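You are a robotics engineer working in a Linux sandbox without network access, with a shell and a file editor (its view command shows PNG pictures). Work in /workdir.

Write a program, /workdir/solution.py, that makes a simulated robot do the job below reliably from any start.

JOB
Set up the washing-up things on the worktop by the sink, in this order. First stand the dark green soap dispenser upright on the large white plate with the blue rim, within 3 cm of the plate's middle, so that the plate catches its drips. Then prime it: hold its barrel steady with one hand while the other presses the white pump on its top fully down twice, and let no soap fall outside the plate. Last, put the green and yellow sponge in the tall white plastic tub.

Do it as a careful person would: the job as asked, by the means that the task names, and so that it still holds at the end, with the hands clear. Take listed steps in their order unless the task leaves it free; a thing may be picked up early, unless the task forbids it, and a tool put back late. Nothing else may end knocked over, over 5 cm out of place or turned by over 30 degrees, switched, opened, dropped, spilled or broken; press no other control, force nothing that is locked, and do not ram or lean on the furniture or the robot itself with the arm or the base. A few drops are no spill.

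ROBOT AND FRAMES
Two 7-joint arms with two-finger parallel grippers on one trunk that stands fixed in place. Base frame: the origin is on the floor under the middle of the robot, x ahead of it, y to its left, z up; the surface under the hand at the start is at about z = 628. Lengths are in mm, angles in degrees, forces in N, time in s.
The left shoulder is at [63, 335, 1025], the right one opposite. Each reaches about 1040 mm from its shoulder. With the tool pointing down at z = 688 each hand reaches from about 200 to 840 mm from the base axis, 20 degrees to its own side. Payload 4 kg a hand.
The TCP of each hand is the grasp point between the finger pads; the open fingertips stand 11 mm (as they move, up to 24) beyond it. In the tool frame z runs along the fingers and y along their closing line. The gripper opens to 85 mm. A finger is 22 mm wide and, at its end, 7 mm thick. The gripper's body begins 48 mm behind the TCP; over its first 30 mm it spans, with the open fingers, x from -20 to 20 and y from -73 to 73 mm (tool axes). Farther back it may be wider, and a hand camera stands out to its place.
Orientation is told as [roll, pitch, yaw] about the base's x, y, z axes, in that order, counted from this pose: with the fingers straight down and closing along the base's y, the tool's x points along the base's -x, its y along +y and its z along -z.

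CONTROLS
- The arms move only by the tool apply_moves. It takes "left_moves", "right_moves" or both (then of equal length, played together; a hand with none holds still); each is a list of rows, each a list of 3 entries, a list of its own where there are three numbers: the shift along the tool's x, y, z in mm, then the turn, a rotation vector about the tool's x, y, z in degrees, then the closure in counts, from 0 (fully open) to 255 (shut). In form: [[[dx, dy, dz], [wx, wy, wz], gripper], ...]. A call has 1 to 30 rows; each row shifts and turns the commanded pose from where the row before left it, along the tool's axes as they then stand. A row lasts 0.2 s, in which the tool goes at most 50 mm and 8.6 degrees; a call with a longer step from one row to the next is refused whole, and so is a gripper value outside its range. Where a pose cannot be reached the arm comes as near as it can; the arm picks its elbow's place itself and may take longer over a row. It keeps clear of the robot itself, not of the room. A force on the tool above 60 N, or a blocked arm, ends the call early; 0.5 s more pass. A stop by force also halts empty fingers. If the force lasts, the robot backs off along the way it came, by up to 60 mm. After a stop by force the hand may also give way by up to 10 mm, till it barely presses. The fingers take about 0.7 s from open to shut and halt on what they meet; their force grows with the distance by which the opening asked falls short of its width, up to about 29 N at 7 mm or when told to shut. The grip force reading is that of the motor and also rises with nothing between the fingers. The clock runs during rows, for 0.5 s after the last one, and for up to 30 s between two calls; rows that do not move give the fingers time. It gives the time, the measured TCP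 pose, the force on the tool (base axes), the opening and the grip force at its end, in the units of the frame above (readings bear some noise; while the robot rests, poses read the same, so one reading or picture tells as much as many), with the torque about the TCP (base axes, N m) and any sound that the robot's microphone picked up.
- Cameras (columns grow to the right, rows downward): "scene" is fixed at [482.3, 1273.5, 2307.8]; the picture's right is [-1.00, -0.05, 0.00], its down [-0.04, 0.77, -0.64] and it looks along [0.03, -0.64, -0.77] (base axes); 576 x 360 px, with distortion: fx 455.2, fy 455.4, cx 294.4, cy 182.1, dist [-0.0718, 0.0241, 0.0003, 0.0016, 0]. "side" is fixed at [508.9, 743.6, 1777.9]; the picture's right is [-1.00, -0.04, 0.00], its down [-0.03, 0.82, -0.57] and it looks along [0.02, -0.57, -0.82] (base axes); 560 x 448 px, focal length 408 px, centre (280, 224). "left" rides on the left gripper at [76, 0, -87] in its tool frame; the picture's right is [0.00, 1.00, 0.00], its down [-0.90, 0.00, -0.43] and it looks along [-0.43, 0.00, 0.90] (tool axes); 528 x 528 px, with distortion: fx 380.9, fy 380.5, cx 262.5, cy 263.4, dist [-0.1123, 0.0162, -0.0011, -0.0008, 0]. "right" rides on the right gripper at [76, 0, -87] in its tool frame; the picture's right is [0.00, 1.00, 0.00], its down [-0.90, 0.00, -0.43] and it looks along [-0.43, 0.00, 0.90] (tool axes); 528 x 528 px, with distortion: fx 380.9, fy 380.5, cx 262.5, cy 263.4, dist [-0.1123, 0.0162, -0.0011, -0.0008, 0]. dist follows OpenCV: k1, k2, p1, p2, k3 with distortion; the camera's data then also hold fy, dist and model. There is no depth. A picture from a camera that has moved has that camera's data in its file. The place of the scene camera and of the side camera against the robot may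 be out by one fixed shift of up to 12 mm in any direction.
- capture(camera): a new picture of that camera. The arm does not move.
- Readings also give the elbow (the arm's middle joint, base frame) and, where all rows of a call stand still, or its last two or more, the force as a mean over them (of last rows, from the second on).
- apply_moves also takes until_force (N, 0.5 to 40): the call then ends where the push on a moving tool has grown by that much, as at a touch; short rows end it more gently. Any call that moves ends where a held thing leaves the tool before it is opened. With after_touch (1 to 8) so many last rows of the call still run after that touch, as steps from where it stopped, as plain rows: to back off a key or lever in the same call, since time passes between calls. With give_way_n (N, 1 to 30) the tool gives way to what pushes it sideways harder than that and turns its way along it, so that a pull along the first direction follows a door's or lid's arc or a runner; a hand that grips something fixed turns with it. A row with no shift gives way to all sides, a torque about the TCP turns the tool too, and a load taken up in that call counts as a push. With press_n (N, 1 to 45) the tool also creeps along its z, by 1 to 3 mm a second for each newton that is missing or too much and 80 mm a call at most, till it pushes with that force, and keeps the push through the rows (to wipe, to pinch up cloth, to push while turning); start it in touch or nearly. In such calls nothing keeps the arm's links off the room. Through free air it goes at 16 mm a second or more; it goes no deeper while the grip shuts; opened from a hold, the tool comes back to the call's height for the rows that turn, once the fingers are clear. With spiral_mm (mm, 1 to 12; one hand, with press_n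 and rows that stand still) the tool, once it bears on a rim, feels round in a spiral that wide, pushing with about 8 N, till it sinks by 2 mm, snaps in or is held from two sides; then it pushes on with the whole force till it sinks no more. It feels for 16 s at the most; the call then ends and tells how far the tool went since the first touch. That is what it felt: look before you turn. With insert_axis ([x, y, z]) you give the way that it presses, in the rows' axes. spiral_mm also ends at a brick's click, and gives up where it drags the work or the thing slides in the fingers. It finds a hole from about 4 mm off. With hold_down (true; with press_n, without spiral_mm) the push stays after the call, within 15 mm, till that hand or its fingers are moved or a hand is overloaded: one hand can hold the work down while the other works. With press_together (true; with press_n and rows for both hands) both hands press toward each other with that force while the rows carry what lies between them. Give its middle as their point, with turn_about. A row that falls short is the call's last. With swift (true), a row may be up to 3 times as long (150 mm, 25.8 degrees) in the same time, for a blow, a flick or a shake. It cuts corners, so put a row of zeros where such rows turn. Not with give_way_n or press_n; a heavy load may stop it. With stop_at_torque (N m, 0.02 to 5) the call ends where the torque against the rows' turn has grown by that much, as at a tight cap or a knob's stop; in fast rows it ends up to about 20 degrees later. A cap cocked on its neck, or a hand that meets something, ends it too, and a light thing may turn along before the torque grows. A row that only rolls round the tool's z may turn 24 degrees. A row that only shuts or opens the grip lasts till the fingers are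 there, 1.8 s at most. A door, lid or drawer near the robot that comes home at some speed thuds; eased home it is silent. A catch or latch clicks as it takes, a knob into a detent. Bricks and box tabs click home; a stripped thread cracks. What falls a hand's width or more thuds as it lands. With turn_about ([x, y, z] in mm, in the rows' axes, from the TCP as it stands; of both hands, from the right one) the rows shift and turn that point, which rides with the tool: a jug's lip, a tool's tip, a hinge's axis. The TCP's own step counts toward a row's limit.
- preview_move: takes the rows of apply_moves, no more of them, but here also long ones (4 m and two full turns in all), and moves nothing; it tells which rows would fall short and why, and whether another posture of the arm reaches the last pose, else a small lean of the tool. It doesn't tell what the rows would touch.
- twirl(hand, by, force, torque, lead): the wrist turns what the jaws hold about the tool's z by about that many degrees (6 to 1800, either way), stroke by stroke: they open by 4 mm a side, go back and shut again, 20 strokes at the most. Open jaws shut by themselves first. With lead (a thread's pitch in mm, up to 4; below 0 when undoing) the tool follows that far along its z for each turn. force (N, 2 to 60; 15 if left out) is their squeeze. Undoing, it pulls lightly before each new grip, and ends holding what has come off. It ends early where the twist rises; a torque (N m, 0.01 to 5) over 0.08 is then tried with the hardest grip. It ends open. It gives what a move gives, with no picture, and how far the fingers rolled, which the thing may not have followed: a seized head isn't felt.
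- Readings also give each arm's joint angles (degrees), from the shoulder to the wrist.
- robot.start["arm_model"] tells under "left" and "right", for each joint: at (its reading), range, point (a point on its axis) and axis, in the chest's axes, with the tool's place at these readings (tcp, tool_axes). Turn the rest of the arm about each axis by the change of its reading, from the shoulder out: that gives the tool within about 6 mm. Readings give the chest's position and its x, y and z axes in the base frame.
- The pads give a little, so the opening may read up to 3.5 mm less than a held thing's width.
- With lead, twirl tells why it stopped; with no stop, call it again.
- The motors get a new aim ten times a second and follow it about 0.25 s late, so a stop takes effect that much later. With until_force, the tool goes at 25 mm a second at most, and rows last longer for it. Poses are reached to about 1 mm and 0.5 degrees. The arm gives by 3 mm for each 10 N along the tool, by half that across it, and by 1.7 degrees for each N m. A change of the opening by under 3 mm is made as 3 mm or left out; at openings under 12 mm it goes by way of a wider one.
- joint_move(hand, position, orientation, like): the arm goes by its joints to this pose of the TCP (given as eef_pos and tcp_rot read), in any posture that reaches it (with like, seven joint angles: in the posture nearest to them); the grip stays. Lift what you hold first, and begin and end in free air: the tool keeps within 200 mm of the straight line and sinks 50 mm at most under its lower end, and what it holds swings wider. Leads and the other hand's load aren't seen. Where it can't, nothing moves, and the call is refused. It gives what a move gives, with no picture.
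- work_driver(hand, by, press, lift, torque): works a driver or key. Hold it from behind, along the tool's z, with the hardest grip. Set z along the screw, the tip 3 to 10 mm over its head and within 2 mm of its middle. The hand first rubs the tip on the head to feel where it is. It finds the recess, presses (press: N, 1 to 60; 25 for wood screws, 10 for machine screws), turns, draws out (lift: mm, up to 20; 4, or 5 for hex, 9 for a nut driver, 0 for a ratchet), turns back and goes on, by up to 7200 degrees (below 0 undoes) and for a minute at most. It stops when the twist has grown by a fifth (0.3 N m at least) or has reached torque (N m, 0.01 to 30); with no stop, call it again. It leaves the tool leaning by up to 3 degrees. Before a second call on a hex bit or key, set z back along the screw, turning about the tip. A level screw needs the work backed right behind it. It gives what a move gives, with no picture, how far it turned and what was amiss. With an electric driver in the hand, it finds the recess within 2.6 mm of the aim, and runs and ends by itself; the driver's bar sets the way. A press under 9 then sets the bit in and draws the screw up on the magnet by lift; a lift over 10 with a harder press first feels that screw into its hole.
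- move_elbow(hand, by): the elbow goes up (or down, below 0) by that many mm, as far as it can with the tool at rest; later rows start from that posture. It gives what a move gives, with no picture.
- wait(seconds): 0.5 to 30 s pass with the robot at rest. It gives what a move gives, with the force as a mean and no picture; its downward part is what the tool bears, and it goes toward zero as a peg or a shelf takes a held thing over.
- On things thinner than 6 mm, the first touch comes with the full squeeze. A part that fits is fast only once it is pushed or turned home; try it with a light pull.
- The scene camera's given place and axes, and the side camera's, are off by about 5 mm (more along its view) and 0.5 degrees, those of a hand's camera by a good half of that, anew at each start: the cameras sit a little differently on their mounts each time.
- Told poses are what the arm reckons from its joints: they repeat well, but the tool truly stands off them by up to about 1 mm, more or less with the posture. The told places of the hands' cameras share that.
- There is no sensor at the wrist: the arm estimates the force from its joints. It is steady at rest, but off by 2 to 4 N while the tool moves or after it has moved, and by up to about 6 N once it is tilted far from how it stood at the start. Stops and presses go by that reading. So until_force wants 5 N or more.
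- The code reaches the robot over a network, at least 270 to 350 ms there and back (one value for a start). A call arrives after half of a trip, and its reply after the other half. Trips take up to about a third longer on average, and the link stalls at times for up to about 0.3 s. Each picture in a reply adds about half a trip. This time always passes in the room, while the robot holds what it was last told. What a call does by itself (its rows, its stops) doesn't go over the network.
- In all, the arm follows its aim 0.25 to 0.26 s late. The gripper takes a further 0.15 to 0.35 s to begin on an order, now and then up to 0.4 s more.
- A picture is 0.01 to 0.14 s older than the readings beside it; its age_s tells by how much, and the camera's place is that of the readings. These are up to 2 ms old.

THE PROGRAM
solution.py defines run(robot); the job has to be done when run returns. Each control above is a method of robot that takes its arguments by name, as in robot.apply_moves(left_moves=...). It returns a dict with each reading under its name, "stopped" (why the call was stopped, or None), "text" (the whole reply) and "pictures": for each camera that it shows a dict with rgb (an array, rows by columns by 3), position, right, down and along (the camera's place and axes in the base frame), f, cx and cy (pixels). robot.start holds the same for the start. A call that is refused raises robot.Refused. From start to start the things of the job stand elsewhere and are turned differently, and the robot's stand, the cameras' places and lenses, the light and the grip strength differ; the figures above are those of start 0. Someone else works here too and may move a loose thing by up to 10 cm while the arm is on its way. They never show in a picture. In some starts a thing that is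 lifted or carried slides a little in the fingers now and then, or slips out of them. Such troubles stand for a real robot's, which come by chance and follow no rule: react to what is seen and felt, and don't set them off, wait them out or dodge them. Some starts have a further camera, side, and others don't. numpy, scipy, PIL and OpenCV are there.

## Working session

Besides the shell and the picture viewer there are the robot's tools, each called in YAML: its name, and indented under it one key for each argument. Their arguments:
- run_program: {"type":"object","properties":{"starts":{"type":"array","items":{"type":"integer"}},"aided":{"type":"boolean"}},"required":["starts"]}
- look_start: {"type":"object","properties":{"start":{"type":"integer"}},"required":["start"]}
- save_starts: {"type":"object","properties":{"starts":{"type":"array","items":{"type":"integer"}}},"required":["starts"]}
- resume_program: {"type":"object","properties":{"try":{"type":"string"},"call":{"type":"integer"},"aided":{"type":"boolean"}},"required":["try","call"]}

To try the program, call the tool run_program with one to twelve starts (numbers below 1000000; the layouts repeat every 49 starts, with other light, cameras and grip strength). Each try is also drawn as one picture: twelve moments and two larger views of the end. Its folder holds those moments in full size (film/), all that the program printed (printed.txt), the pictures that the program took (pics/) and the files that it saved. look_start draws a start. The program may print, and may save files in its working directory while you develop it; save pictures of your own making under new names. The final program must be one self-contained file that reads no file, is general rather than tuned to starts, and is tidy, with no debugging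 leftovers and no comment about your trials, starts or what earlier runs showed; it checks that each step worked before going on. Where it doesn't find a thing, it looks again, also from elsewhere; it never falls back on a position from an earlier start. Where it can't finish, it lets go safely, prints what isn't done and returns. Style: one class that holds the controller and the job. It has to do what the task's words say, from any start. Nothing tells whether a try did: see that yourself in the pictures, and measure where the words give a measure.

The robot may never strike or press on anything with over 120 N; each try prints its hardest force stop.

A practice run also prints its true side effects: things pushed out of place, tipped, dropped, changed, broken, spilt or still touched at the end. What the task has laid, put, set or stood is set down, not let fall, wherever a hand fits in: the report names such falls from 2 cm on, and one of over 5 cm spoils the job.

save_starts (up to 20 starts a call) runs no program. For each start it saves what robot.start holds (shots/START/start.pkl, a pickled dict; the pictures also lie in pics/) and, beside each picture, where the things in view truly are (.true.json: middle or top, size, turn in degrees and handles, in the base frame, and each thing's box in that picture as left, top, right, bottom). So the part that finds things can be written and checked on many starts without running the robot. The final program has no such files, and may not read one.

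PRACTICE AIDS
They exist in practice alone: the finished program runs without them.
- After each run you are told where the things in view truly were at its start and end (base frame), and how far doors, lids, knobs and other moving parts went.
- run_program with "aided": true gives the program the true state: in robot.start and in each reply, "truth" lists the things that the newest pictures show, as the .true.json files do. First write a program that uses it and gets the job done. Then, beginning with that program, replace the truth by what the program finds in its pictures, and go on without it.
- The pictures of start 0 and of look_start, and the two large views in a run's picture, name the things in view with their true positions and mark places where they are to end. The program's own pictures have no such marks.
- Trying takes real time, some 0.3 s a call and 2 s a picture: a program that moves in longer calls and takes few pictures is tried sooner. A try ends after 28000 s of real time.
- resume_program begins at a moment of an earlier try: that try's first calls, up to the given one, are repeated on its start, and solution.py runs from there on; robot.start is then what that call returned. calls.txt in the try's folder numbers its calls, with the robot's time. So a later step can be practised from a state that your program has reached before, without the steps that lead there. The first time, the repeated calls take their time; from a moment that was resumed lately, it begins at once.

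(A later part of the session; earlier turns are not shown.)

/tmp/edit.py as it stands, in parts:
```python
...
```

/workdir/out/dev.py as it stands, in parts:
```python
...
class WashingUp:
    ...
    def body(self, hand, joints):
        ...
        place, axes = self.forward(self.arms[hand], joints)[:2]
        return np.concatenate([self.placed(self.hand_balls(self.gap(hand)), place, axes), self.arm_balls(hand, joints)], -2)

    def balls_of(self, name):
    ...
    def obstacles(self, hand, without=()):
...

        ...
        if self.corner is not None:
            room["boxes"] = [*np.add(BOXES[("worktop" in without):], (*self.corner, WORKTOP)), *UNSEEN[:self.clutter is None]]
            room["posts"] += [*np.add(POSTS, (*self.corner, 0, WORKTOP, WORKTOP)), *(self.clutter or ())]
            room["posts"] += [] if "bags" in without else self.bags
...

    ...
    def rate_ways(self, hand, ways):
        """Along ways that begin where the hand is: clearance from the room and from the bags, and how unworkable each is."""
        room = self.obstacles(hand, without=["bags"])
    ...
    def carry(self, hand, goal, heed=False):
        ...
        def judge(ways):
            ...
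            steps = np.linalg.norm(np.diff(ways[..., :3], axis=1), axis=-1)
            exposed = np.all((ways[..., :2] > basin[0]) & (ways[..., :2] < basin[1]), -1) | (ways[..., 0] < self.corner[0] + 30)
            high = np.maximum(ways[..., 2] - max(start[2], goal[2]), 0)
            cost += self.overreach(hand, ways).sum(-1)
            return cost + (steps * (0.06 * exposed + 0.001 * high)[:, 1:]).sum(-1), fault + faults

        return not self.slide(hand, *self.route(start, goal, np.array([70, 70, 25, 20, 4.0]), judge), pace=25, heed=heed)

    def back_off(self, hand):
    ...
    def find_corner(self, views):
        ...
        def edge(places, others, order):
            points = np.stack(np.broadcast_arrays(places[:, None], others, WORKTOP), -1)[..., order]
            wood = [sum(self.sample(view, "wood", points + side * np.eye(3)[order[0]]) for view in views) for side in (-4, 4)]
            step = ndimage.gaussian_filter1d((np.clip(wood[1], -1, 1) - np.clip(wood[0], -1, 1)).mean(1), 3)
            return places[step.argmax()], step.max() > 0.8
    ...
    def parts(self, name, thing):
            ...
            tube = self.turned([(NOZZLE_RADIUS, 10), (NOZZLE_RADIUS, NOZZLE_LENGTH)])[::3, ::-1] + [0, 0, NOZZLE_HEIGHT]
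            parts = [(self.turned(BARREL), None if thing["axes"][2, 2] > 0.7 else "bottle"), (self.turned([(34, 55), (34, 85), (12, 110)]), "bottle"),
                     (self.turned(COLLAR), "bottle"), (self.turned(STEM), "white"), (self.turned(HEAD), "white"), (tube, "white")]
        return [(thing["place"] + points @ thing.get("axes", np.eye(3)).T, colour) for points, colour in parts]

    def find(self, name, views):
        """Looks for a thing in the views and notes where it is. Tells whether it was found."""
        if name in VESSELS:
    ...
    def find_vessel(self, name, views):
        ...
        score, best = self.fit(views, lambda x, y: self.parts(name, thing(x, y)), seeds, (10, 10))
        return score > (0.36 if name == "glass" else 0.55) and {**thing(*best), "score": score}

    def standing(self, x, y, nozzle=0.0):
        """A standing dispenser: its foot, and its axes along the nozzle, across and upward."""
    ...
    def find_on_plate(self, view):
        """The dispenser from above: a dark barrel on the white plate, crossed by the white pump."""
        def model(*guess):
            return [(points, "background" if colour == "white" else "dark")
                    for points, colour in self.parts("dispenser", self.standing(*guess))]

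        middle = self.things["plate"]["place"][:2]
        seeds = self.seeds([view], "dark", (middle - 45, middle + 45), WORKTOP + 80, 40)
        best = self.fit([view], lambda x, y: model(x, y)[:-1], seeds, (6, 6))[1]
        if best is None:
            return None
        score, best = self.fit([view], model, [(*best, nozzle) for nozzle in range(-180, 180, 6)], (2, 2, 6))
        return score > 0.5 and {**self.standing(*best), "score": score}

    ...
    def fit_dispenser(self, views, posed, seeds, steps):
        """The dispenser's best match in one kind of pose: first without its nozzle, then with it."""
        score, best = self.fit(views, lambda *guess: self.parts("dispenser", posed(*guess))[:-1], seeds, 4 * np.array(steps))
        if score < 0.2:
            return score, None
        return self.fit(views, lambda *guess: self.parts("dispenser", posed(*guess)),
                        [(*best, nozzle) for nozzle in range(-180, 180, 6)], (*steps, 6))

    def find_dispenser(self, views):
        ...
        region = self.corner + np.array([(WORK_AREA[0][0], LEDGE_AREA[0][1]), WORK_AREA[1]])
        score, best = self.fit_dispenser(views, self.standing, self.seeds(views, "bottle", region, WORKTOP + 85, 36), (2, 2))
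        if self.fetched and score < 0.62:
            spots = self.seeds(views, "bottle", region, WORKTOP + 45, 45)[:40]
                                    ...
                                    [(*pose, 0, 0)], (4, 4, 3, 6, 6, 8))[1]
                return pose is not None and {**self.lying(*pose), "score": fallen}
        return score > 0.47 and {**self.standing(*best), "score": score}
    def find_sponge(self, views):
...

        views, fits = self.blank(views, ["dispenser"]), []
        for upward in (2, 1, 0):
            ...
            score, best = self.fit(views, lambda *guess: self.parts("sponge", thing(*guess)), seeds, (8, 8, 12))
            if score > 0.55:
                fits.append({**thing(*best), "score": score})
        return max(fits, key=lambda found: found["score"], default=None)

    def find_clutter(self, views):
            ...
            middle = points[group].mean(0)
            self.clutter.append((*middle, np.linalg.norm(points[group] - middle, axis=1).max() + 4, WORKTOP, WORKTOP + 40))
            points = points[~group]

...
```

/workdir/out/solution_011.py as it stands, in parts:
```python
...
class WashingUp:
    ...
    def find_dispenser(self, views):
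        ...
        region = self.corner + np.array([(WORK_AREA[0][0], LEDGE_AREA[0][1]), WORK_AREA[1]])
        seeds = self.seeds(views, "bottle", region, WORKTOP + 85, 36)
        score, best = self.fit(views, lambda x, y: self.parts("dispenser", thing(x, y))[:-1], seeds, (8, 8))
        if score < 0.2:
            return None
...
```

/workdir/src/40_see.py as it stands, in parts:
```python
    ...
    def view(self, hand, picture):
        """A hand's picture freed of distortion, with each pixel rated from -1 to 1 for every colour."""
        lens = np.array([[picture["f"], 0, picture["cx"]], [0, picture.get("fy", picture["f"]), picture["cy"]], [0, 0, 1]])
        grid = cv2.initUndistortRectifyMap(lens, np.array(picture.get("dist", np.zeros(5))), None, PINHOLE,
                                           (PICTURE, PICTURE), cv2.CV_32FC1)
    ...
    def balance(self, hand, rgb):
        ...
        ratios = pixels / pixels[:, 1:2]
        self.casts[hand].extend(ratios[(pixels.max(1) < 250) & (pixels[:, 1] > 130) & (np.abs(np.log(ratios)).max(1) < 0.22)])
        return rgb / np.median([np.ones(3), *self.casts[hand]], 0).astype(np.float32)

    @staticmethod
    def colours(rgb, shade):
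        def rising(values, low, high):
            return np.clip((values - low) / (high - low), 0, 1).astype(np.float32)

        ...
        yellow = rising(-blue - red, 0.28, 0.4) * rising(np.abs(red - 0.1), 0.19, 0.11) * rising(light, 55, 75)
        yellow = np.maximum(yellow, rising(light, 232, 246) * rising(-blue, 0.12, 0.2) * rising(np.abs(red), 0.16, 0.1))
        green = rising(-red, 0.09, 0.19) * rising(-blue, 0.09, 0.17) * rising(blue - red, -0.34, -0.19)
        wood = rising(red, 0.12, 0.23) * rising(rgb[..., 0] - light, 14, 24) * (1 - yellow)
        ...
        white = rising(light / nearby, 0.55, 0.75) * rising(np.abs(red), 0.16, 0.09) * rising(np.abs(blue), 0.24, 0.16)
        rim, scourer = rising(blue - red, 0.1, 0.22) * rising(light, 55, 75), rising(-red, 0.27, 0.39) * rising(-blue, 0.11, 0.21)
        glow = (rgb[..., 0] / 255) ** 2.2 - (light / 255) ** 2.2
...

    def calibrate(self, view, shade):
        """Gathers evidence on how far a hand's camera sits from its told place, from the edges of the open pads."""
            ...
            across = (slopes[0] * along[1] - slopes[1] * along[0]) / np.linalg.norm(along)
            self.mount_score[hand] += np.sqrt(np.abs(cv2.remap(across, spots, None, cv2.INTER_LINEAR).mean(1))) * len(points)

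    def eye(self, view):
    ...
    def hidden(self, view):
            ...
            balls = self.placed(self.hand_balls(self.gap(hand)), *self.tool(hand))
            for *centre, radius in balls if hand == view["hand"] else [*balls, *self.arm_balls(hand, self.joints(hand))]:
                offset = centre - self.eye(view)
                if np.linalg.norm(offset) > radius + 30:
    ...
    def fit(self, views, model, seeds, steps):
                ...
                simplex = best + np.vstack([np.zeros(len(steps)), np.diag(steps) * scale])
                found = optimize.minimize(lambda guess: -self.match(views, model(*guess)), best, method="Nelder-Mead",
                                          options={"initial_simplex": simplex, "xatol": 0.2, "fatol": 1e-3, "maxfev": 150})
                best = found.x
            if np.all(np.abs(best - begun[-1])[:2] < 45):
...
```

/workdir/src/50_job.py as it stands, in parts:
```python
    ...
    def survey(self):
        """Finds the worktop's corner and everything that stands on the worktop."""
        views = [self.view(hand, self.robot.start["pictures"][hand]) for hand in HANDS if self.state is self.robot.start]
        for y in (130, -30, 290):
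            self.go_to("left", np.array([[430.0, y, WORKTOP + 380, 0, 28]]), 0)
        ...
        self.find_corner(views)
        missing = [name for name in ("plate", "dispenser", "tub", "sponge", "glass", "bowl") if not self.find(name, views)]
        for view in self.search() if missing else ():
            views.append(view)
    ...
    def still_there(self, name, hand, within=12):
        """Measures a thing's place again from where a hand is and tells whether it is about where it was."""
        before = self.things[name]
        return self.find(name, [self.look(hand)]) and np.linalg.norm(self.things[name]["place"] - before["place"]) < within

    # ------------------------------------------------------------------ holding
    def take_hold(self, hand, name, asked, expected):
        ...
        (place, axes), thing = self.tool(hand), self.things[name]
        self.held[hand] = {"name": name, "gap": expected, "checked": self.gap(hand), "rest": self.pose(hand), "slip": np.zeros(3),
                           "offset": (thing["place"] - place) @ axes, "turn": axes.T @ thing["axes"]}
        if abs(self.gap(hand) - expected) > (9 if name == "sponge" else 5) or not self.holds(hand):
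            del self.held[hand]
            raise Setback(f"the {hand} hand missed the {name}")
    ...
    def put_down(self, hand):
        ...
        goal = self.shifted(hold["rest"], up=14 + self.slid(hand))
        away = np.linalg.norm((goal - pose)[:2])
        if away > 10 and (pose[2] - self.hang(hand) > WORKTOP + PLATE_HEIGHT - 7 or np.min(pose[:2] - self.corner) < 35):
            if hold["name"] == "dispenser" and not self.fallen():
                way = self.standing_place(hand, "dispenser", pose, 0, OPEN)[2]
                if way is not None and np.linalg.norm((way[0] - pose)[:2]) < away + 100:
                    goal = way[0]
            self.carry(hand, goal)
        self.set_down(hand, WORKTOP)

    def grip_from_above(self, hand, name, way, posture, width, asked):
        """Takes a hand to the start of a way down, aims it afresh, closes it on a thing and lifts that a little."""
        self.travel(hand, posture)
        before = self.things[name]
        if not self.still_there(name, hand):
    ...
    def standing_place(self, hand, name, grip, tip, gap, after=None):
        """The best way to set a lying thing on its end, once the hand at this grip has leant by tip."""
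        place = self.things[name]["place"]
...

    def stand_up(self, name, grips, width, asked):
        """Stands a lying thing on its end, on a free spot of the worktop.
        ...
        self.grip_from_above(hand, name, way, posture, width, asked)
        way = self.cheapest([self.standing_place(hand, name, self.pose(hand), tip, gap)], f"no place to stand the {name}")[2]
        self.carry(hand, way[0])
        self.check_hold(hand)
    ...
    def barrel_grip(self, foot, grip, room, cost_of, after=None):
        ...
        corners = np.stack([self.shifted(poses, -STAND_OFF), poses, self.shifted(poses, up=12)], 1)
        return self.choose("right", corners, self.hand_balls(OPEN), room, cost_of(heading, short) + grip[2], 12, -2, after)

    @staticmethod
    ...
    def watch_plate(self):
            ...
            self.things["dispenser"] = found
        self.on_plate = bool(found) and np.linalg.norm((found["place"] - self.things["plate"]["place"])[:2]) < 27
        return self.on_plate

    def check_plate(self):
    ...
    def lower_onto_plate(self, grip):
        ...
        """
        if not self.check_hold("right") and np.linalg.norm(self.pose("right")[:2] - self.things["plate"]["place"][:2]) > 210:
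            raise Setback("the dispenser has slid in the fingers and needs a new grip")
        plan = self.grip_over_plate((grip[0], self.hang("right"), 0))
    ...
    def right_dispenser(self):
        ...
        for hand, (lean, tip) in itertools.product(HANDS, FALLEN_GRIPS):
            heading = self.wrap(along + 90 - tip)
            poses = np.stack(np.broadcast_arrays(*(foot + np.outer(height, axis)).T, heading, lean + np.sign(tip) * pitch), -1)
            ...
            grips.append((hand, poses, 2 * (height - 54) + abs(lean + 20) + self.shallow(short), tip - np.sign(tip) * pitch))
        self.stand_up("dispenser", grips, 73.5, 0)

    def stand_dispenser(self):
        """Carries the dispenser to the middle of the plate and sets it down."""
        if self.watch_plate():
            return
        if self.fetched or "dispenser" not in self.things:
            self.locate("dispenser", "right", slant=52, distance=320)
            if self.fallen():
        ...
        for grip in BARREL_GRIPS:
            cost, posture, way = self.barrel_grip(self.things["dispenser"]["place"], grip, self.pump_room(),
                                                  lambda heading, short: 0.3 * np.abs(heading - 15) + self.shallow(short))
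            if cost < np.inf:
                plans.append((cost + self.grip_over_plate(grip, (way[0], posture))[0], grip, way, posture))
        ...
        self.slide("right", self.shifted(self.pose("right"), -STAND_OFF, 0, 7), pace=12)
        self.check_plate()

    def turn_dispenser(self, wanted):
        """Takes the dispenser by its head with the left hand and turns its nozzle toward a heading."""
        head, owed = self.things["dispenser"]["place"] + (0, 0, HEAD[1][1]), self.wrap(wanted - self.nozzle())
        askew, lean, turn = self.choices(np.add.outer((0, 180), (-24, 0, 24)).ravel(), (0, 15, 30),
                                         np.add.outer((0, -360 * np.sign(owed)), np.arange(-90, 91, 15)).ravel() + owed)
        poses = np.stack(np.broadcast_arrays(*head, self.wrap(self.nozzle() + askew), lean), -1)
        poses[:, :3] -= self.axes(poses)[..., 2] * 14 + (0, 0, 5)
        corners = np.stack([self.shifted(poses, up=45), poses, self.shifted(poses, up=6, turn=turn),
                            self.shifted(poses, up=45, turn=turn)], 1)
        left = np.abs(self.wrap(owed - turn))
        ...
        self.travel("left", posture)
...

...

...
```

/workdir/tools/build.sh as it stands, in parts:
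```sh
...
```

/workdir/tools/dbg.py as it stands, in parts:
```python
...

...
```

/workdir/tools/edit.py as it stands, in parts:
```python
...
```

```bash
cd /workdir; pkill -f t9.py; cd tools; cat > e.py <<'EOF'
from edit import *
f='src/20_room.py'
sub(f,'''        return np.concatenate([self.placed(self.hand_balls(self.gap(hand)), place, axes), self.arm_balls(hand, joints)], -2)
''','''        gripper = self.placed(self.hand_balls(self.gap(hand)), place, axes)
        return np.concatenate([gripper, self.arm_balls(hand, joints)], -2)
''')
sub(f,'''            room["boxes"] = [*np.add(BOXES[("worktop" in without):], (*self.corner, WORKTOP)), *UNSEEN[:self.clutter is None]]
''','''            room["boxes"] = list(np.add(BOXES[1:] if "worktop" in without else BOXES, (*self.corner, WORKTOP)))
            room["boxes"] += UNSEEN[:1] if self.clutter is None else ()
''')
f='src/30_move.py'
sub(f,'''"""Along ways that begin where the hand is: clearance from the room and from the bags, and how unworkable each is."""''',
 '''"""For ways that begin where the hand is: the clearance from the room and from the bags, and their faults."""''')
sub(f,'''            exposed = np.all((ways[..., :2] > basin[0]) & (ways[..., :2] < basin[1]), -1) | (ways[..., 0] < self.corner[0] + 30)
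''','''            exposed = np.all((ways[..., :2] > basin[0]) & (ways[..., :2] < basin[1]), -1)
            exposed |= ways[..., 0] < self.corner[0] + 30
''')
sub(f,'''        return not self.slide(hand, *self.route(start, goal, np.array([70, 70, 25, 20, 4.0]), judge), pace=25, heed=heed)
''','''        way = self.route(start, goal, np.array([70, 70, 25, 20, 4.0]), judge)
        return not self.slide(hand, *way, pace=25, heed=heed)
''')
f='src/40_see.py'
sub(f,'''        lens = np.array([[picture["f"], 0, picture["cx"]], [0, picture.get("fy", picture["f"]), picture["cy"]], [0, 0, 1]])
''','''        lens = np.diag([picture["f"], picture.get("fy", picture["f"]), 1.0])
        lens[:2, 2] = picture["cx"], picture["cy"]
''')
sub(f,'''        self.casts[hand].extend(ratios[(pixels.max(1) < 250) & (pixels[:, 1] > 130) & (np.abs(np.log(ratios)).max(1) < 0.22)])
''','''        pale = (pixels.max(1) < 250) & (pixels[:, 1] > 130) & (np.abs(np.log(ratios)).max(1) < 0.22)
        self.casts[hand].extend(ratios[pale])
''')
sub(f,'''    def colours(rgb, shade):
''','''    def colours(rgb, shade):
        """How much each pixel looks like each of the things, from 0 to 1. shade is the picture's logarithm."""
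''')
sub(f,'''        yellow = np.maximum(yellow, rising(light, 232, 246) * rising(-blue, 0.12, 0.2) * rising(np.abs(red), 0.16, 0.1))
''','''        overexposed = rising(light, 232, 246) * rising(np.abs(red), 0.16, 0.1)
        yellow = np.maximum(yellow, overexposed * rising(-blue, 0.12, 0.2))
''')
between(f,'''        rim, scourer = ''','''    def calibrate''','''        rim = rising(blue - red, 0.1, 0.22) * rising(light, 55, 75)
        scourer = rising(-red, 0.27, 0.39) * rising(-blue, 0.11, 0.21)
        bottle = rising(-red, -0.09, 0.07) * rising(blue, 0.05, -0.03) * rising(light, 135, 105) * (1 - scourer)
        glow = (rgb[..., 0] / 255) ** 2.2 - (light / 255) ** 2.2
        usual = (cv2.blur(glow * wood, (151, 151)) + 1e-4) / (cv2.blur(wood, (151, 151)) + 1e-3)
        busy = blurred(np.sqrt((cv2.Sobel(shade, -1, 1, 0) ** 2 + cv2.Sobel(shade, -1, 0, 1) ** 2).sum(-1)), 1.5)
        glassy = np.maximum(rising(glow / usual, 0.6, 0.3), rising(busy, 0.5, 1.1))
        glassy *= 1 - rising(blurred(rim + scourer, 4), 0.1, 0.4)
        return {"wood": wood, "white": white, "china": np.maximum(white, rim), "dark": 1 - np.maximum(white, rim),
                "sponge": np.maximum(green, yellow), "bottle": bottle,
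                "glass": glassy * (1 - blurred(white, 2)) + 0.5 * blurred(white, 2)}

''')
sub(f,'''            self.mount_score[hand] += np.sqrt(np.abs(cv2.remap(across, spots, None, cv2.INTER_LINEAR).mean(1))) * len(points)
''','''            contrast = np.abs(cv2.remap(across, spots, None, cv2.INTER_LINEAR).mean(1))
            self.mount_score[hand] += np.sqrt(contrast) * len(points)
''')
sub(f,'''            for *centre, radius in balls if hand == view["hand"] else [*balls, *self.arm_balls(hand, self.joints(hand))]:
''','''            if hand != view["hand"]:
                balls = [*balls, *self.arm_balls(hand, self.joints(hand))]
            for *centre, radius in balls:
''')
sub(f,'''                found = optimize.minimize(lambda guess: -self.match(views, model(*guess)), best, method="Nelder-Mead",
                                          options={"initial_simplex": simplex, "xatol": 0.2, "fatol": 1e-3, "maxfev": 150})
''','''                options = {"initial_simplex": simplex, "xatol": 0.2, "fatol": 1e-3, "maxfev": 150}
                found = optimize.minimize(lambda guess: -self.match(views, model(*guess)), best,
                                          method="Nelder-Mead", options=options)
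''')
f='src/45_find.py'
sub(f,'''            wood = [sum(self.sample(view, "wood", points + side * np.eye(3)[order[0]]) for view in views) for side in (-4, 4)]
''','''            beside = 4 * np.eye(3)[order[0]]
            wood = [sum(self.sample(view, "wood", points + side * beside) for view in views) for side in (-1, 1)]
''')
between(f,'''            parts = [(self.turned(BARREL), None''','''        return [(thing["place"] + points''','''            parts = [(self.turned(BARREL), None if thing["axes"][2, 2] > 0.7 else "bottle"),
                     (self.turned([(34, 55), (34, 85), (12, 110)]), "bottle"), (self.turned(COLLAR), "bottle"),
                     (self.turned(STEM), "white"), (self.turned(HEAD), "white"), (tube, "white")]
''')
sub(f,'''        score, best = self.fit(views, lambda *guess: self.parts("dispenser", posed(*guess))[:-1], seeds, 4 * np.array(steps))
        if score < 0.2:
            return score, None
        return self.fit(views, lambda *guess: self.parts("dispenser", posed(*guess)),
                        [(*best, nozzle) for nozzle in range(-180, 180, 6)], (*steps, 6))
''','''        def model(*guess):
            return self.parts("dispenser", posed(*guess))

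        score, best = self.fit(views, lambda *guess: model(*guess)[:-1], seeds, 4 * np.array(steps))
        if score < 0.2:
            return score, None
        return self.fit(views, model, [(*best, nozzle) for nozzle in range(-180, 180, 6)], (*steps, 6))
''')
sub(f,'''        score, best = self.fit_dispenser(views, self.standing, self.seeds(views, "bottle", region, WORKTOP + 85, 36), (2, 2))
''','''        seeds = self.seeds(views, "bottle", region, WORKTOP + 85, 36)
        score, best = self.fit_dispenser(views, self.standing, seeds, (2, 2))
''')
sub(f,'''            self.clutter.append((*middle, np.linalg.norm(points[group] - middle, axis=1).max() + 4, WORKTOP, WORKTOP + 40))
''','''            radius = np.linalg.norm(points[group] - middle, axis=1).max() + 4
            self.clutter.append((*middle, radius, WORKTOP, WORKTOP + 40))
''')
sub(f,'{**thing(*best), "score": score}\n\n    def standing','thing(*best)\n\n    def standing')
sub(f,'{**self.standing(*best), "score": score}','self.standing(*best)',0)
sub(f,'{**self.lying(*pose), "score": fallen}','self.lying(*pose)')
sub(f,'''                fits.append({**thing(*best), "score": score})
        return max(fits, key=lambda found: found["score"], default=None)
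''','''                found, to_beat = thing(*best), score
        return found
''')
sub(f,'''        views, fits = self.blank(views, ["dispenser"]), []''','''        views, found, to_beat = self.blank(views, ["dispenser"]), None, 0.55''')
sub(f,'''            if score > 0.55:
                found''','''            if score > to_beat:
                found''')
f='src/50_job.py'
sub(f,'''        views = [self.view(hand, self.robot.start["pictures"][hand]) for hand in HANDS if self.state is self.robot.start]
''','''        unmoved = HANDS if self.state is self.robot.start else ()
        views = [self.view(hand, self.state["pictures"][hand]) for hand in unmoved]
''')
sub(f,'''        missing = [name for name in ("plate", "dispenser", "tub", "sponge", "glass", "bowl") if not self.find(name, views)]
''','''        names = "plate", "dispenser", "tub", "sponge", "glass", "bowl"
        missing = [name for name in names if not self.find(name, views)]
''')
sub(f,'''        before = self.things[name]
        return self.find(name, [self.look(hand)]) and np.linalg.norm(self.things[name]["place"] - before["place"]) < within
''','''        before = self.things[name]["place"]
        return self.find(name, [self.look(hand)]) and np.linalg.norm(self.things[name]["place"] - before) < within
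''')
sub(f,'''        self.held[hand] = {"name": name, "gap": expected, "checked": self.gap(hand), "rest": self.pose(hand), "slip": np.zeros(3),
                           "offset": (thing["place"] - place) @ axes, "turn": axes.T @ thing["axes"]}
''','''        self.held[hand] = {"name": name, "gap": expected, "checked": self.gap(hand), "rest": self.pose(hand),
                           "offset": (thing["place"] - place) @ axes, "turn": axes.T @ thing["axes"],
                           "slip": np.zeros(3)}
''')
between(f,'''        away = np.linalg.norm((goal - pose)[:2])''','''    def grip_from_above''','''        away = np.linalg.norm((goal - pose)[:2])
        nearly_down = pose[2] - self.hang(hand) < WORKTOP + PLATE_HEIGHT - 7 and np.min(pose[:2] - self.corner) > 35
        try:
            if away > 10 and not nearly_down:
                if hold["name"] == "dispenser" and not self.fallen():
                    way = self.standing_place(hand, "dispenser", pose, 0, OPEN)[2]
                    if way is not None and np.linalg.norm((way[0] - pose)[:2]) < away + 100:
                        goal = way[0]
                self.carry(hand, goal)
        finally:
            self.set_down(hand, WORKTOP)

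''')
between(f,'''        """The best way to set a lying thing on its end''','''    def stand_up''','''        """The best way to stand a thing on a free spot and to draw back, once the hand at this grip has leant by tip."""
        place = self.things[name]["place"]
        ahead, aside, turn = self.choices(*[np.arange(-200, 201, 40)] * 2, np.arange(-180, 181, 20))
        height, lean = WORKTOP + (SPONGE[0] / 2 if name == "sponge" else 0), grip[4] + tip
        poses = np.stack(np.broadcast_arrays(place[0] + ahead, place[1] + aside, height, grip[3] + turn, lean), -1)
        room = self.obstacles(hand, [name, "worktop", "bags"])
        columns = np.stack(np.broadcast_arrays(*poses.T[:2, :, None], WORKTOP + np.array([20, 80, 140, 200]), 38), -1)
        free, inward = self.clearance(columns, room), (poses[:, :2] - self.corner).min(1)
        cost = 0.25 * np.hypot(ahead, aside) + 0.2 * np.abs(turn)
        cost += 2 * np.maximum(42 - free, 0) + 2 * np.maximum(90 - inward, 0)
        cost += 5 * self.overreach("right", poses) * (name == "dispenser")
        cost[(free < 7) | (inward < 50) | (poses[:, 1] - self.corner[1] > WORK_AREA[1][1] - 50)] = np.inf
        poses[:, :3] -= self.axes(poses) @ ((place - grip[:3]) @ self.axes(grip))
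        corners = np.stack([self.shifted(poses, up=25), poses, self.shifted(poses, -60 * np.sign(lean), 0, 20)], 1)
        return self.choose(hand, corners, self.hand_balls(gap), room, cost, 20, 5, after)

''')
sub(f,'''        way = self.cheapest([self.standing_place(hand, name, self.pose(hand), tip, gap)], f"no place to stand the {name}")[2]
''','''        plan = self.standing_place(hand, name, self.pose(hand), tip, gap)
        way = self.cheapest([plan], f"no place to stand the {name}")[2]
''')
sub(f,'''        return self.choose("right", corners, self.hand_balls(OPEN), room, cost_of(heading, short) + grip[2], 12, -2, after)
''','''        cost = cost_of(heading, short) + grip[2]
        return self.choose("right", corners, self.hand_balls(OPEN), room, cost, 12, -2, after)
''')
sub(f,'''        if not self.check_hold("right") and np.linalg.norm(self.pose("right")[:2] - self.things["plate"]["place"][:2]) > 210:
''','''        to_go = np.linalg.norm(self.pose("right")[:2] - self.things["plate"]["place"][:2])
        if not self.check_hold("right") and to_go > PLATE_RADIUS + 100:
''')
between(f,'''            heading = self.wrap(along + 90 - tip)''','''        self.stand_up("dispenser"''','''            heading, slope = self.wrap(along + 90 - tip), np.sign(tip) * pitch
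            poses = np.stack(np.broadcast_arrays(*(foot + np.outer(height, axis)).T, heading, lean + slope), -1)
            poses[:, :3] -= self.axes(poses)[..., 2] * (short[:, None] + max(abs(lean) - 20, 0) / 4)
            grips.append((hand, poses, 2 * (height - 54) + abs(lean + 20) + self.shallow(short), tip - slope))
''')
sub(f,'''            cost, posture, way = self.barrel_grip(self.things["dispenser"]["place"], grip, self.pump_room(),
                                                  lambda heading, short: 0.3 * np.abs(heading - 15) + self.shallow(short))
''','''            cost, posture, way = self.barrel_grip(self.things["dispenser"]["place"], grip, self.pump_room(), cost_of)
''')
sub(f,'''        """Carries the dispenser to the middle of the plate and sets it down."""
''','''        """Carries the dispenser to the middle of the plate and sets it down."""
        def cost_of(heading, short):
            return 0.3 * np.abs(heading - 15) + self.shallow(short)

''')
sub(f,'''        plan = self.choose("left", corners, self.hand_balls(55), self.obstacles("left", ["dispenser", "bags"]), cost, 15, 4)
''','''        room = self.obstacles("left", ["dispenser", "bags"])
        plan = self.choose("left", corners, self.hand_balls(55), room, cost, 15, 4)
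''')
between(f,'''        top = self.placed(np.array([(-22''','''    def tub_has_stayed''','''        upright = self.axes(np.array([0, 0, 0, 0, lean])).T
        top = self.placed(np.array([(-22, 0, 14, 10), (22, 0, 14, 10.0)]), np.zeros(3), upright)
        shape, room = np.concatenate([self.hand_balls(SPONGE[2] + 3), top]), self.obstacles("left", ["sponge", "bags"])
        cost = tilt + 0.25 * short ** 2 + ahead + 0.15 * np.abs(turn)
        return self.choose("left", np.stack(corners, 1), shape, room, cost, 4, 1.5, after)

''')
sub(f,'''            cost, posture, way = self.choose("left", corners, self.hand_balls(SPONGE[2] + 20), room, 0.5 * abs(lean), 15, 3)
''','''            cost, posture, way = self.choose("left", corners, shape, room, 0.5 * abs(lean), 15, 3)
''')
sub(f,'''        across = np.degrees(np.arctan2(*sponge["axes"][1::-1, 1]))
''','''        across, shape = np.degrees(np.arctan2(*sponge["axes"][1::-1, 1])), self.hand_balls(SPONGE[2] + 20)
''')
sub(f,'''        self.strokes += 1
''','''        self.strokes += 1
        print(f"Stroke {self.strokes}: the pump went down by {travel:.1f} mm, to its stop.")
''')
between(f,'''                self.check_plate()
                print("Done.")''',None,'''                self.check_plate()
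                print(f"Done: the primed dispenser stands {self.off_middle():.0f} mm from the plate's middle, "
                      "and the sponge is in the tub.")
                return
            except Setback as setback:
                print(f"Setback: {setback}.")
                self.setbacks += 1
                self.recover()
        steps = {"the dispenser is not on the plate": self.on_plate, "the dispenser is not primed": self.strokes == 2,
                 "the sponge is not in the tub": self.stowed}
        undone = [words for words, done in steps.items() if not done] or ["the last check failed"]
        print(f"Not finished: {'; '.join(undone)}.")
''')
sub(f,'''        self.on_plate = bool(found) and np.linalg.norm((found["place"] - self.things["plate"]["place"])[:2]) < 27
        return self.on_plate
''','''        self.on_plate = bool(found) and self.off_middle() < 24
        return self.on_plate

    def off_middle(self):
        return np.linalg.norm((self.things["dispenser"]["place"] - self.things["plate"]["place"])[:2])
''')
f='tools/dbg.py'
sub(f,'''round(t.get("score", 0), 2)''','''self.scores''')
sub(f,'''    def find(self, name, views):
''','''    def fit(self, *a):
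        r = super().fit(*a)
        self.scores = [*getattr(self, "scores", []), round(float(r[0]), 2)]
        return r

    def find(self, name, views):
        self.scores = []
''')
sub(f,'''round(t["score"], 2)''','''self.scores[-1]''')
open('/workdir/tools/end.py','w').write('''

def run(robot):
    WashingUp(robot).run()
''')
EOF
python e.py; cd ..; awk 'length>120{print FILENAME":"FNR":"$0}' src/*.py; grep -n '"score"' src/*; tools/build.sh "" out/dev.py; tools/build.sh tools/end.py out/final.py; python -m pyflakes out/final.py 2>&1 | head; cat tools/off.py | head -70
```

```text
src/50_job.py:162:        """The best way to stand a thing on a free spot and to draw back, once the hand at this grip has leant by tip."""
python3.13: No module named pyflakes
"""offline check of the planning on the true layouts"""
import sys,os,time,traceback; sys.path[:0]=['/workdir/tools','/workdir/out']
import numpy as np; np.set_printoptions(precision=0,suppress=True,linewidth=150)
from scipy.spatial.transform import Rotation
from fake import Fake; from lay import layout; import dev, pickle
def world(s):
    T=layout(s); limes=[t for k,t in T.items() if isinstance(k,tuple)]
    lime=max((t['centre'] for t in limes),key=lambda c:c[0])
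    corner=np.array(lime[:2])-(170,245)+(1.5,4)
    for n,r in (('dish brush',(99,606)),('opened fish sauce bottle',(469,706)),('mung bean jar',(459,826)),('bag of chayote',(494,-24)),('rice bowl',(514,-236))):
        if n in T: corner=np.array(T[n]['centre'][:2])-r
    corner=np.array({31:(300,-95),37:(300,-46),21:(300,-46),1:(251,-96),9:(301,-146),32:(251,-96)}.get(s,corner),float)
    if 'sink tap spout' in T: corner=np.array(T['sink tap spout']['pivot'][:2])-(499,-421)
    W={}
    for n,k in (('plate','dinner plate'),('tub','white tub'),('glass','tall glass')):
        if k in T: W[n]={'place':np.array([*T[k]['centre'][:2],810.])}
    W['bowl']={'place':np.array([*(corner+(516,-235)),814.])}
    d=T['dish soap dispenser']; W['dispenser']={'place':np.array([*d['centre'][:2],814.]),'axes':Rotation.from_euler('z',d['yaw']-90,degrees=True).as_matrix()}
    c=np.array(T['sponge']['corners']); e=max((c[1]-c[0],c[2]-c[1]),key=np.linalg.norm)
    W['sponge']={'place':np.array([*T['sponge']['centre'][:2],826.]),'axes':Rotation.from_euler('z',np.arctan2(e[1],e[0])).as_matrix()}
    cl=[(*(corner+p),r,810,850) for p,r in (((169,241),23),((119,181),23),((107,510),27),((102,554),26),((99,606),26))]
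    return corner,W,cl
class Off(dev.WashingUp):
    def look(s,hand): s.last_view[hand]=None
    def view(s,h,p): return None
    def find_corner(s,v): s.corner=s.W[0]; s.bags=list(np.add(dev.BAGS,(*s.corner,0,810,810))); return True
    def find_clutter(s,v): s.clutter=s.W[2]
    def find(s,name,v):
        if name not in s.things and name in s.W[1]: s.things[name]=s.W[1][name]
        return True
    def find_on_plate(s,v): return s.things['dispenser']
    def set_gap(s,h,g):
        r=super().set_gap(h,g)
        if s.want: s.robot.s[h+'_finger_gap']=s.want; s.robot.hold[h]=s.want; s.want=None; return s.gap(h)
        s.robot.hold[h]=0; s.robot.s[h+'_finger_gap']=g; return g
    want=None
    def holds(s,h): return True
    def check_hold(s,h): s.held[h]["checked"]=s.gap(h); return True
    def sponge_in_tub(s): return np.linalg.norm((s.things['sponge']['place']-s.things['tub']['place'])[:2])<50
    def take_hold(s,h,n,a,w):
        s.want=w; super().take_hold(h,n,a,w); s.log.append(f'{n[:1]}{s.pose(h)[3:]}')
    def let_go(s,h,g=85.):
        n=s.held[h]["name"]; t=s.things[n]['place']; p=s.bag_push(s.placed(s.hand_with_load(h),*s.tool(h)))
        s.log.append(f'>{s.pose(h)[3:]}'+(f'z{t[2]-855:.0f},d{np.linalg.norm((s.pose(h)-s.held[h]["rest"])[:2]):.0f}' if n=='sponge' else f'o{np.linalg.norm((t-s.things["plate"]["place"])[:2]):.0f}')+(f'BAG{p:.0f}' if p>8 else '')); super().let_go(h,g)
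    def slide(s,h,*c,**k):
        if 'until_force' in k and h=='right': c=[s.shifted(c[0],up=5)]
        super().slide(h,*c,**k); return False
    def press_pump(s): s.strokes+=1; s.log.append(f'P{s.pose("left")[3:]}' if s.strokes==1 else '')
def trial(k,W=None):
    r=Fake(k%60); J=Off(r); r.job=J; J.W=W or world(k); J.log=[]; t=time.time()
    try: J.survey(); J.stand_dispenser(); J.prime(); J.stow_sponge(); J.check_plate(); res='ok'
    except dev.Setback as e: res='FAIL '+str(e)+' @'+'/'.join(f.name for f in traceback.extract_tb(e.__traceback__)[1:4])
    print(k,res,r.n,f'{time.time()-t:.0f}s',' '.join(J.log).replace('.','').replace('  ',' ').replace('[ ','['),flush=True)
    return J
if __name__=='__main__':
  for k in (list(map(int,sys.argv[1:])) or range(49)): trial(k)
```

```bash
cd /workdir/tools; cat > e.py <<'EOF'
from edit import *
sub('src/50_job.py','''"""The best way to stand a thing on a free spot and to draw back, once the hand at this grip has leant by tip."""''','''"""The best way to stand a thing on a free spot and draw back, once the hand at this grip has leant by tip."""''')
EOF
python e.py; cd ..; tools/build.sh "" out/dev.py; export OMP_NUM_THREADS=1 OPENBLAS_NUM_THREADS=1; (python tools/off.py $(seq 0 2 48) > out/off_a.txt 2>&1 & python tools/off.py $(seq 1 2 47) > out/off_b.txt 2>&1; wait); cat out/off_a.txt out/off_b.txt | sort -n | cut -c1-170
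```

```text
0 ok 91 10s d[12 87] >[42 87]o0 d[28 0] >[-102  0]o0 d[57 70] P[0 0] >[57 70]o0 s[3 -38] >[63 52]z2,d17 s[-27 12] >[-27 12]z9,d403
1 ok 79 10s d[36 70] >[48 70]o0 d[78 70] P[0 0] >[78 70]o0 s[-67 -38] >[-87 52]z2,d78 s[3 0] >[3 0]z9,d350
2 ok 92 10s d[-9 70] >[72 70]o0 d[-11  0] >[-93  0]o0 d[72 70] P[0 0] >[72 70]o0 s[90 -20] >[50 70]z2,d242 s[-40 12] >[-40 12]z10,d296
3 ok 78 9s d[36 70] >[42 70]o0 d[99 70] P[0 0] >[99 70]o0 s[-80 -38] >[-100  52]z2,d108 s[-10 12] >[-10 12]z9,d441
4 ok 77 9s d[15 70] >[48 70]o0 d[69 70] P[0 0] >[69 70]o0 s[35 -38] >[75 52]z2,d31 s[-15  0] >[-15  0]z9,d390
5 ok 77 8s d[-21 80] >[36 80]o0 d[87 70] P[0 0] >[87 70]o0 s[69 -20] >[89 70]z2,d29 s[-1 12] >[-1 12]z9,d431
6 ok 91 9s d[15 70] >[42 70]o0 d[-75  0] >[36 -0]o0 d[51 70] P[0 0] >[51 70]o0 s[-1 -38] >[79 52]z2,d27 s[-11 12] >[-11 12]z9,d448
7 ok 94 9s d[33 70] >[48 70]o0 d[-59  0] >[33 -0]o0 d[48 70] P[0 0] >[48 70]o0 s[-77 -20] >[-117  70]z2,d115 s[153 -22] >[138 -22]z9,d463
8 ok 73 10s d[0 70] >[42 70]o0 d[57 70] P[0 0] >[57 70]o0 s[-127  48] >[-127 -42]z2,d36 s[-37 12] >[-37 12]z9,d231
9 ok 83 8s d[36 70] >[45 70]o0 d[33 70] P[0 0] >[33 70]o0 s[9 -38] >[69 52]z2,d55 s[159 -22] >[129 -22]z9,d450
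10 ok 90 10s d[-33 70] >[39 70]o0 d[-108  -0] >[24 -0]o0 d[39 70] P[0 0] >[39 70]o0 s[-77 -20] >[-117  70]z2,d67 s[-27 22] >[-27 22]z9,d444
11 ok 94 13s d[42 70] >[51 70]o0 d[-21  0] >[-114  0]o0 d[48 70] P[0 0] >[48 70]o0 s[-113 -38] >[-113  52]z2,d62 s[-23  0] >[-23  0]z9,d294
12 ok 74 10s d[15 70] >[48 70]o0 d[54 70] P[0 0] >[54 70]o0 s[-93 -20] >[-73 70]z2,d29 s[17 22] >[2 22]z9,d255
13 ok 92 10s d[36 70] >[48 70]o0 d[-11  0] >[-114  0]o0 d[51 70] P[0 0] >[51 70]o0 s[5 -38] >[85 52]z2,d27 s[-5 12] >[-5 12]z9,d412
14 ok 80 10s d[30 70] >[42 70]o0 d[12 70] P[0 0] >[12 70]o0 s[-138  48] >[-118 -42]z2,d62 s[-28  0] >[-28  0]z9,d353
15 ok 93 10s d[12 70] >[42 70]o0 d[-64 15] >[51 15]o6 d[42 70] P[-0 10] >[42 70]o6 s[-177 -20] >[-137  70]z2,d111 s[133 -22] >[133 -22]z10,d458
16 ok 78 10s d[15 70] >[45 70]o0 d[48 70] P[0 0] >[48 70]o0 s[23 -38] >[83 52]z2,d26 s[-7 0] >[-7 0]z9,d375
17 ok 79 9s d[15 70] >[42 70]o0 d[15 70] P[-0 10] >[15 70]o0 s[98 48] >[78 -42]z2,d53 s[-12 12] >[-12 12]z9,d432
18 ok 81 10s d[3 70] >[42 70]o0 d[-15 70] P[0 0] >[-15 70]o0 s[93 -20] >[93 70]z2,d128 s[3 12] >[-12 12]z9,d426
19 ok 76 9s d[24 70] >[42 70]o0 d[72 70] P[0 10] >[72 70]o0 s[-52 -20] >[-112  70]z2,d78 s[-22 12] >[-22 12]z9,d413
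20 ok 77 10s d[21 70] >[42 70]o0 d[54 70] P[0 0] >[54 70]o0 s[97 48] >[117 -42]z2,d31 s[27 12] >[12 12]z10,d286
21 ok 77 10s d[9 70] >[45 70]o0 d[48 70] P[0 20] >[48 70]o0 s[84 48] >[84 -42]z2,d36 s[-6 22] >[-6 22]z9,d381
22 ok 75 9s d[3 70] >[42 70]o0 d[51 70] P[0 0] >[51 70]o0 s[-90 -20] >[-90 70]z2,d11 s[0 22] >[0 22]z10,d406
23 ok 92 9s d[18 70] >[54 70]o0 d[21 0] >[-105  0]o0 d[60 70] P[0 0] >[60 70]o0 s[-63 -20] >[-123  70]z2,d185 s[-33 22] >[-33 22]z10,d432
24 ok 73 8s d[3 70] >[42 70]o0 d[48 70] P[0 10] >[48 70]o0 s[-57 -38] >[-77 52]z2,d34 s[13 22] >[-17 22]z9,d415
25 ok 81 9s d[15 70] >[48 70]o0 d[66 70] P[0 0] >[66 70]o0 s[93 48] >[73 -42]z2,d55 s[-17 -12] >[118 -12]z9,d444
26 ok 86 9s d[3 70] >[42 70]o0 d[15 0] >[-108  0]o0 d[57 70] P[0 0] >[57 70]o0 s[-93 48] >[-93 -42]z2,d109 s[-3 0] >[-3 0]z9,d332
27 ok 74 8s d[-6 70] >[42 70]o0 d[48 70] P[0 0] >[48 70]o0 s[-51 -20] >[-71 70]z2,d29 s[19 22] >[-11 22]z9,d248
28 ok 78 9s d[15 70] >[66 70]o0 d[66 70] P[0 0] >[66 70]o0 s[-85 -38] >[-85 52]z2,d115 s[5 12] >[5 12]z10,d355
29 ok 76 9s d[15 70] >[42 70]o0 d[51 70] P[0 0] >[51 70]o0 s[119 -20] >[59 70]z2,d25 s[-31 12] >[-31 12]z9,d231
30 ok 79 9s d[42 70] >[42 70]o0 d[6 70] P[0 0] >[6 70]o0 s[-106 -38] >[-106  52]z2,d60 s[-16 12] >[-16 12]z9,d427
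31 ok 93 9s d[-9 87] >[57 87]o0 d[-94  0] >[9 -0]o0 d[24 70] P[0 0] >[24 70]o0 s[-117 -20] >[-117  70]z2,d107 s[-27 -32] >[123 -32]z17,d513BAG23
32 ok 82 9s d[15 70] >[66 70]o0 d[-30 70] P[0 0] >[-30 70]o0 s[159 48] >[79 -42]z2,d29 s[-11 12] >[-11 12]z9,d468
33 ok 79 9s d[15 70] >[54 70]o0 d[57 70] P[0 0] >[57 70]o0 s[110 48] >[90 -42]z2,d35 s[-0 0] >[-0 0]z9,d399
34 ok 76 8s d[12 70] >[45 70]o0 d[54 70] P[0 0] >[54 70]o0 s[16 -20] >[76 70]z2,d60 s[-14  0] >[-14  0]z9,d370
35 ok 76 7s d[15 70] >[45 70]o0 d[36 70] P[0 0] >[36 70]o0 s[106 -20] >[66 70]z2,d27 s[-24 22] >[-24 22]z9,d409
36 ok 75 7s d[24 70] >[42 70]o0 d[48 70] P[0 0] >[48 70]o0 s[-79 -20] >[-119  70]z2,d80 s[-29 22] >[-29 22]z9,d438
37 ok 97 9s d[-18 87] >[57 87]o14 d[-105  -0] >[42 -0]o14 d[57 80] P[0 0] >[57 80]o14 s[91 -20] >[91 70]z2,d29 s[-179 -32] >[121 -32]z13,d366BAG19
38 ok 90 9s d[-3 70] >[42 70]o0 d[-103  -0] >[27 -0]o0 d[42 70] P[0 0] >[42 70]o0 s[23 -20] >[83 70]z2,d29 s[-7 0] >[-7 0]z9,d384
39 ok 77 10s d[30 70] >[60 70]o0 d[39 70] P[0 0] >[39 70]o0 s[-12 -20] >[-72 70]z2,d25 s[18 12] >[18 12]z9,d255
40 ok 95 10s d[45 70] >[54 70]o0 d[24 0] >[-108  0]o0 d[54 70] P[0 0] >[54 70]o0 s[-10 -38] >[-90 52]z2,d23 s[0 0] >[0 0]z9,d342
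41 ok 74 8s d[15 70] >[42 70]o0 d[54 70] P[0 0] >[54 70]o0 s[-85 -38] >[-105  52]z2,d53 s[-15 12] >[-15 12]z9,d454
42 ok 78 9s d[0 70] >[42 70]o0 d[57 70] P[0 0] >[57 70]o0 s[35 -20] >[75 70]z2,d61 s[-15 12] >[-15 12]z9,d418
43 ok 78 9s d[15 70] >[45 70]o0 d[45 70] P[0 20] >[45 70]o0 s[8 -20] >[-112  70]z2,d93 s[-22 12] >[-22 12]z9,d394
44 ok 76 9s d[15 70] >[42 70]o0 d[114 70] P[0 0] >[114 70]o0 s[-84 -38] >[-104  52]z2,d53 s[-14  0] >[-14  0]z9,d395
45 ok 88 9s d[18 70] >[42 70]o0 d[-73  0] >[36 -0]o0 d[51 70] P[0 0] >[51 70]o0 s[-117 -38] >[-117  52]z2,d146 s[-27 22] >[-27 22]z9,d450
46 ok 96 8s d[-42 80] >[48 80]o0 d[-35  0] >[-120  0]o0 d[45 70] P[0 0] >[45 70]o0 s[-78 -20] >[-118  70]z2,d107 s[-28 -32] >[107 -32]z13,d463BAG18
47 ok 86 9s d[15 70] >[42 70]o0 d[-63  0] >[42 -0]o0 d[57 70] P[0 0] >[57 70]o0 s[153 -20] >[-147  70]z2,d124 s[-57 12] >[-57 12]z10,d540
48 ok 75 9s d[3 70] >[42 70]o0 d[87 70] P[0 0] >[87 70]o0 s[29 -20] >[69 70]z2,d28 s[-21 12] >[-21 12]z10,d189
```

```bash
cd /workdir; sed -i 's/self.off_middle() < 24/self.off_middle() < 25/' src/50_job.py; tools/build.sh tools/dbg.py; tools/build.sh "" out/dev.py; python -c "import ast;ast.parse(open('solution.py').read())"
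```

```text
(no output)
```

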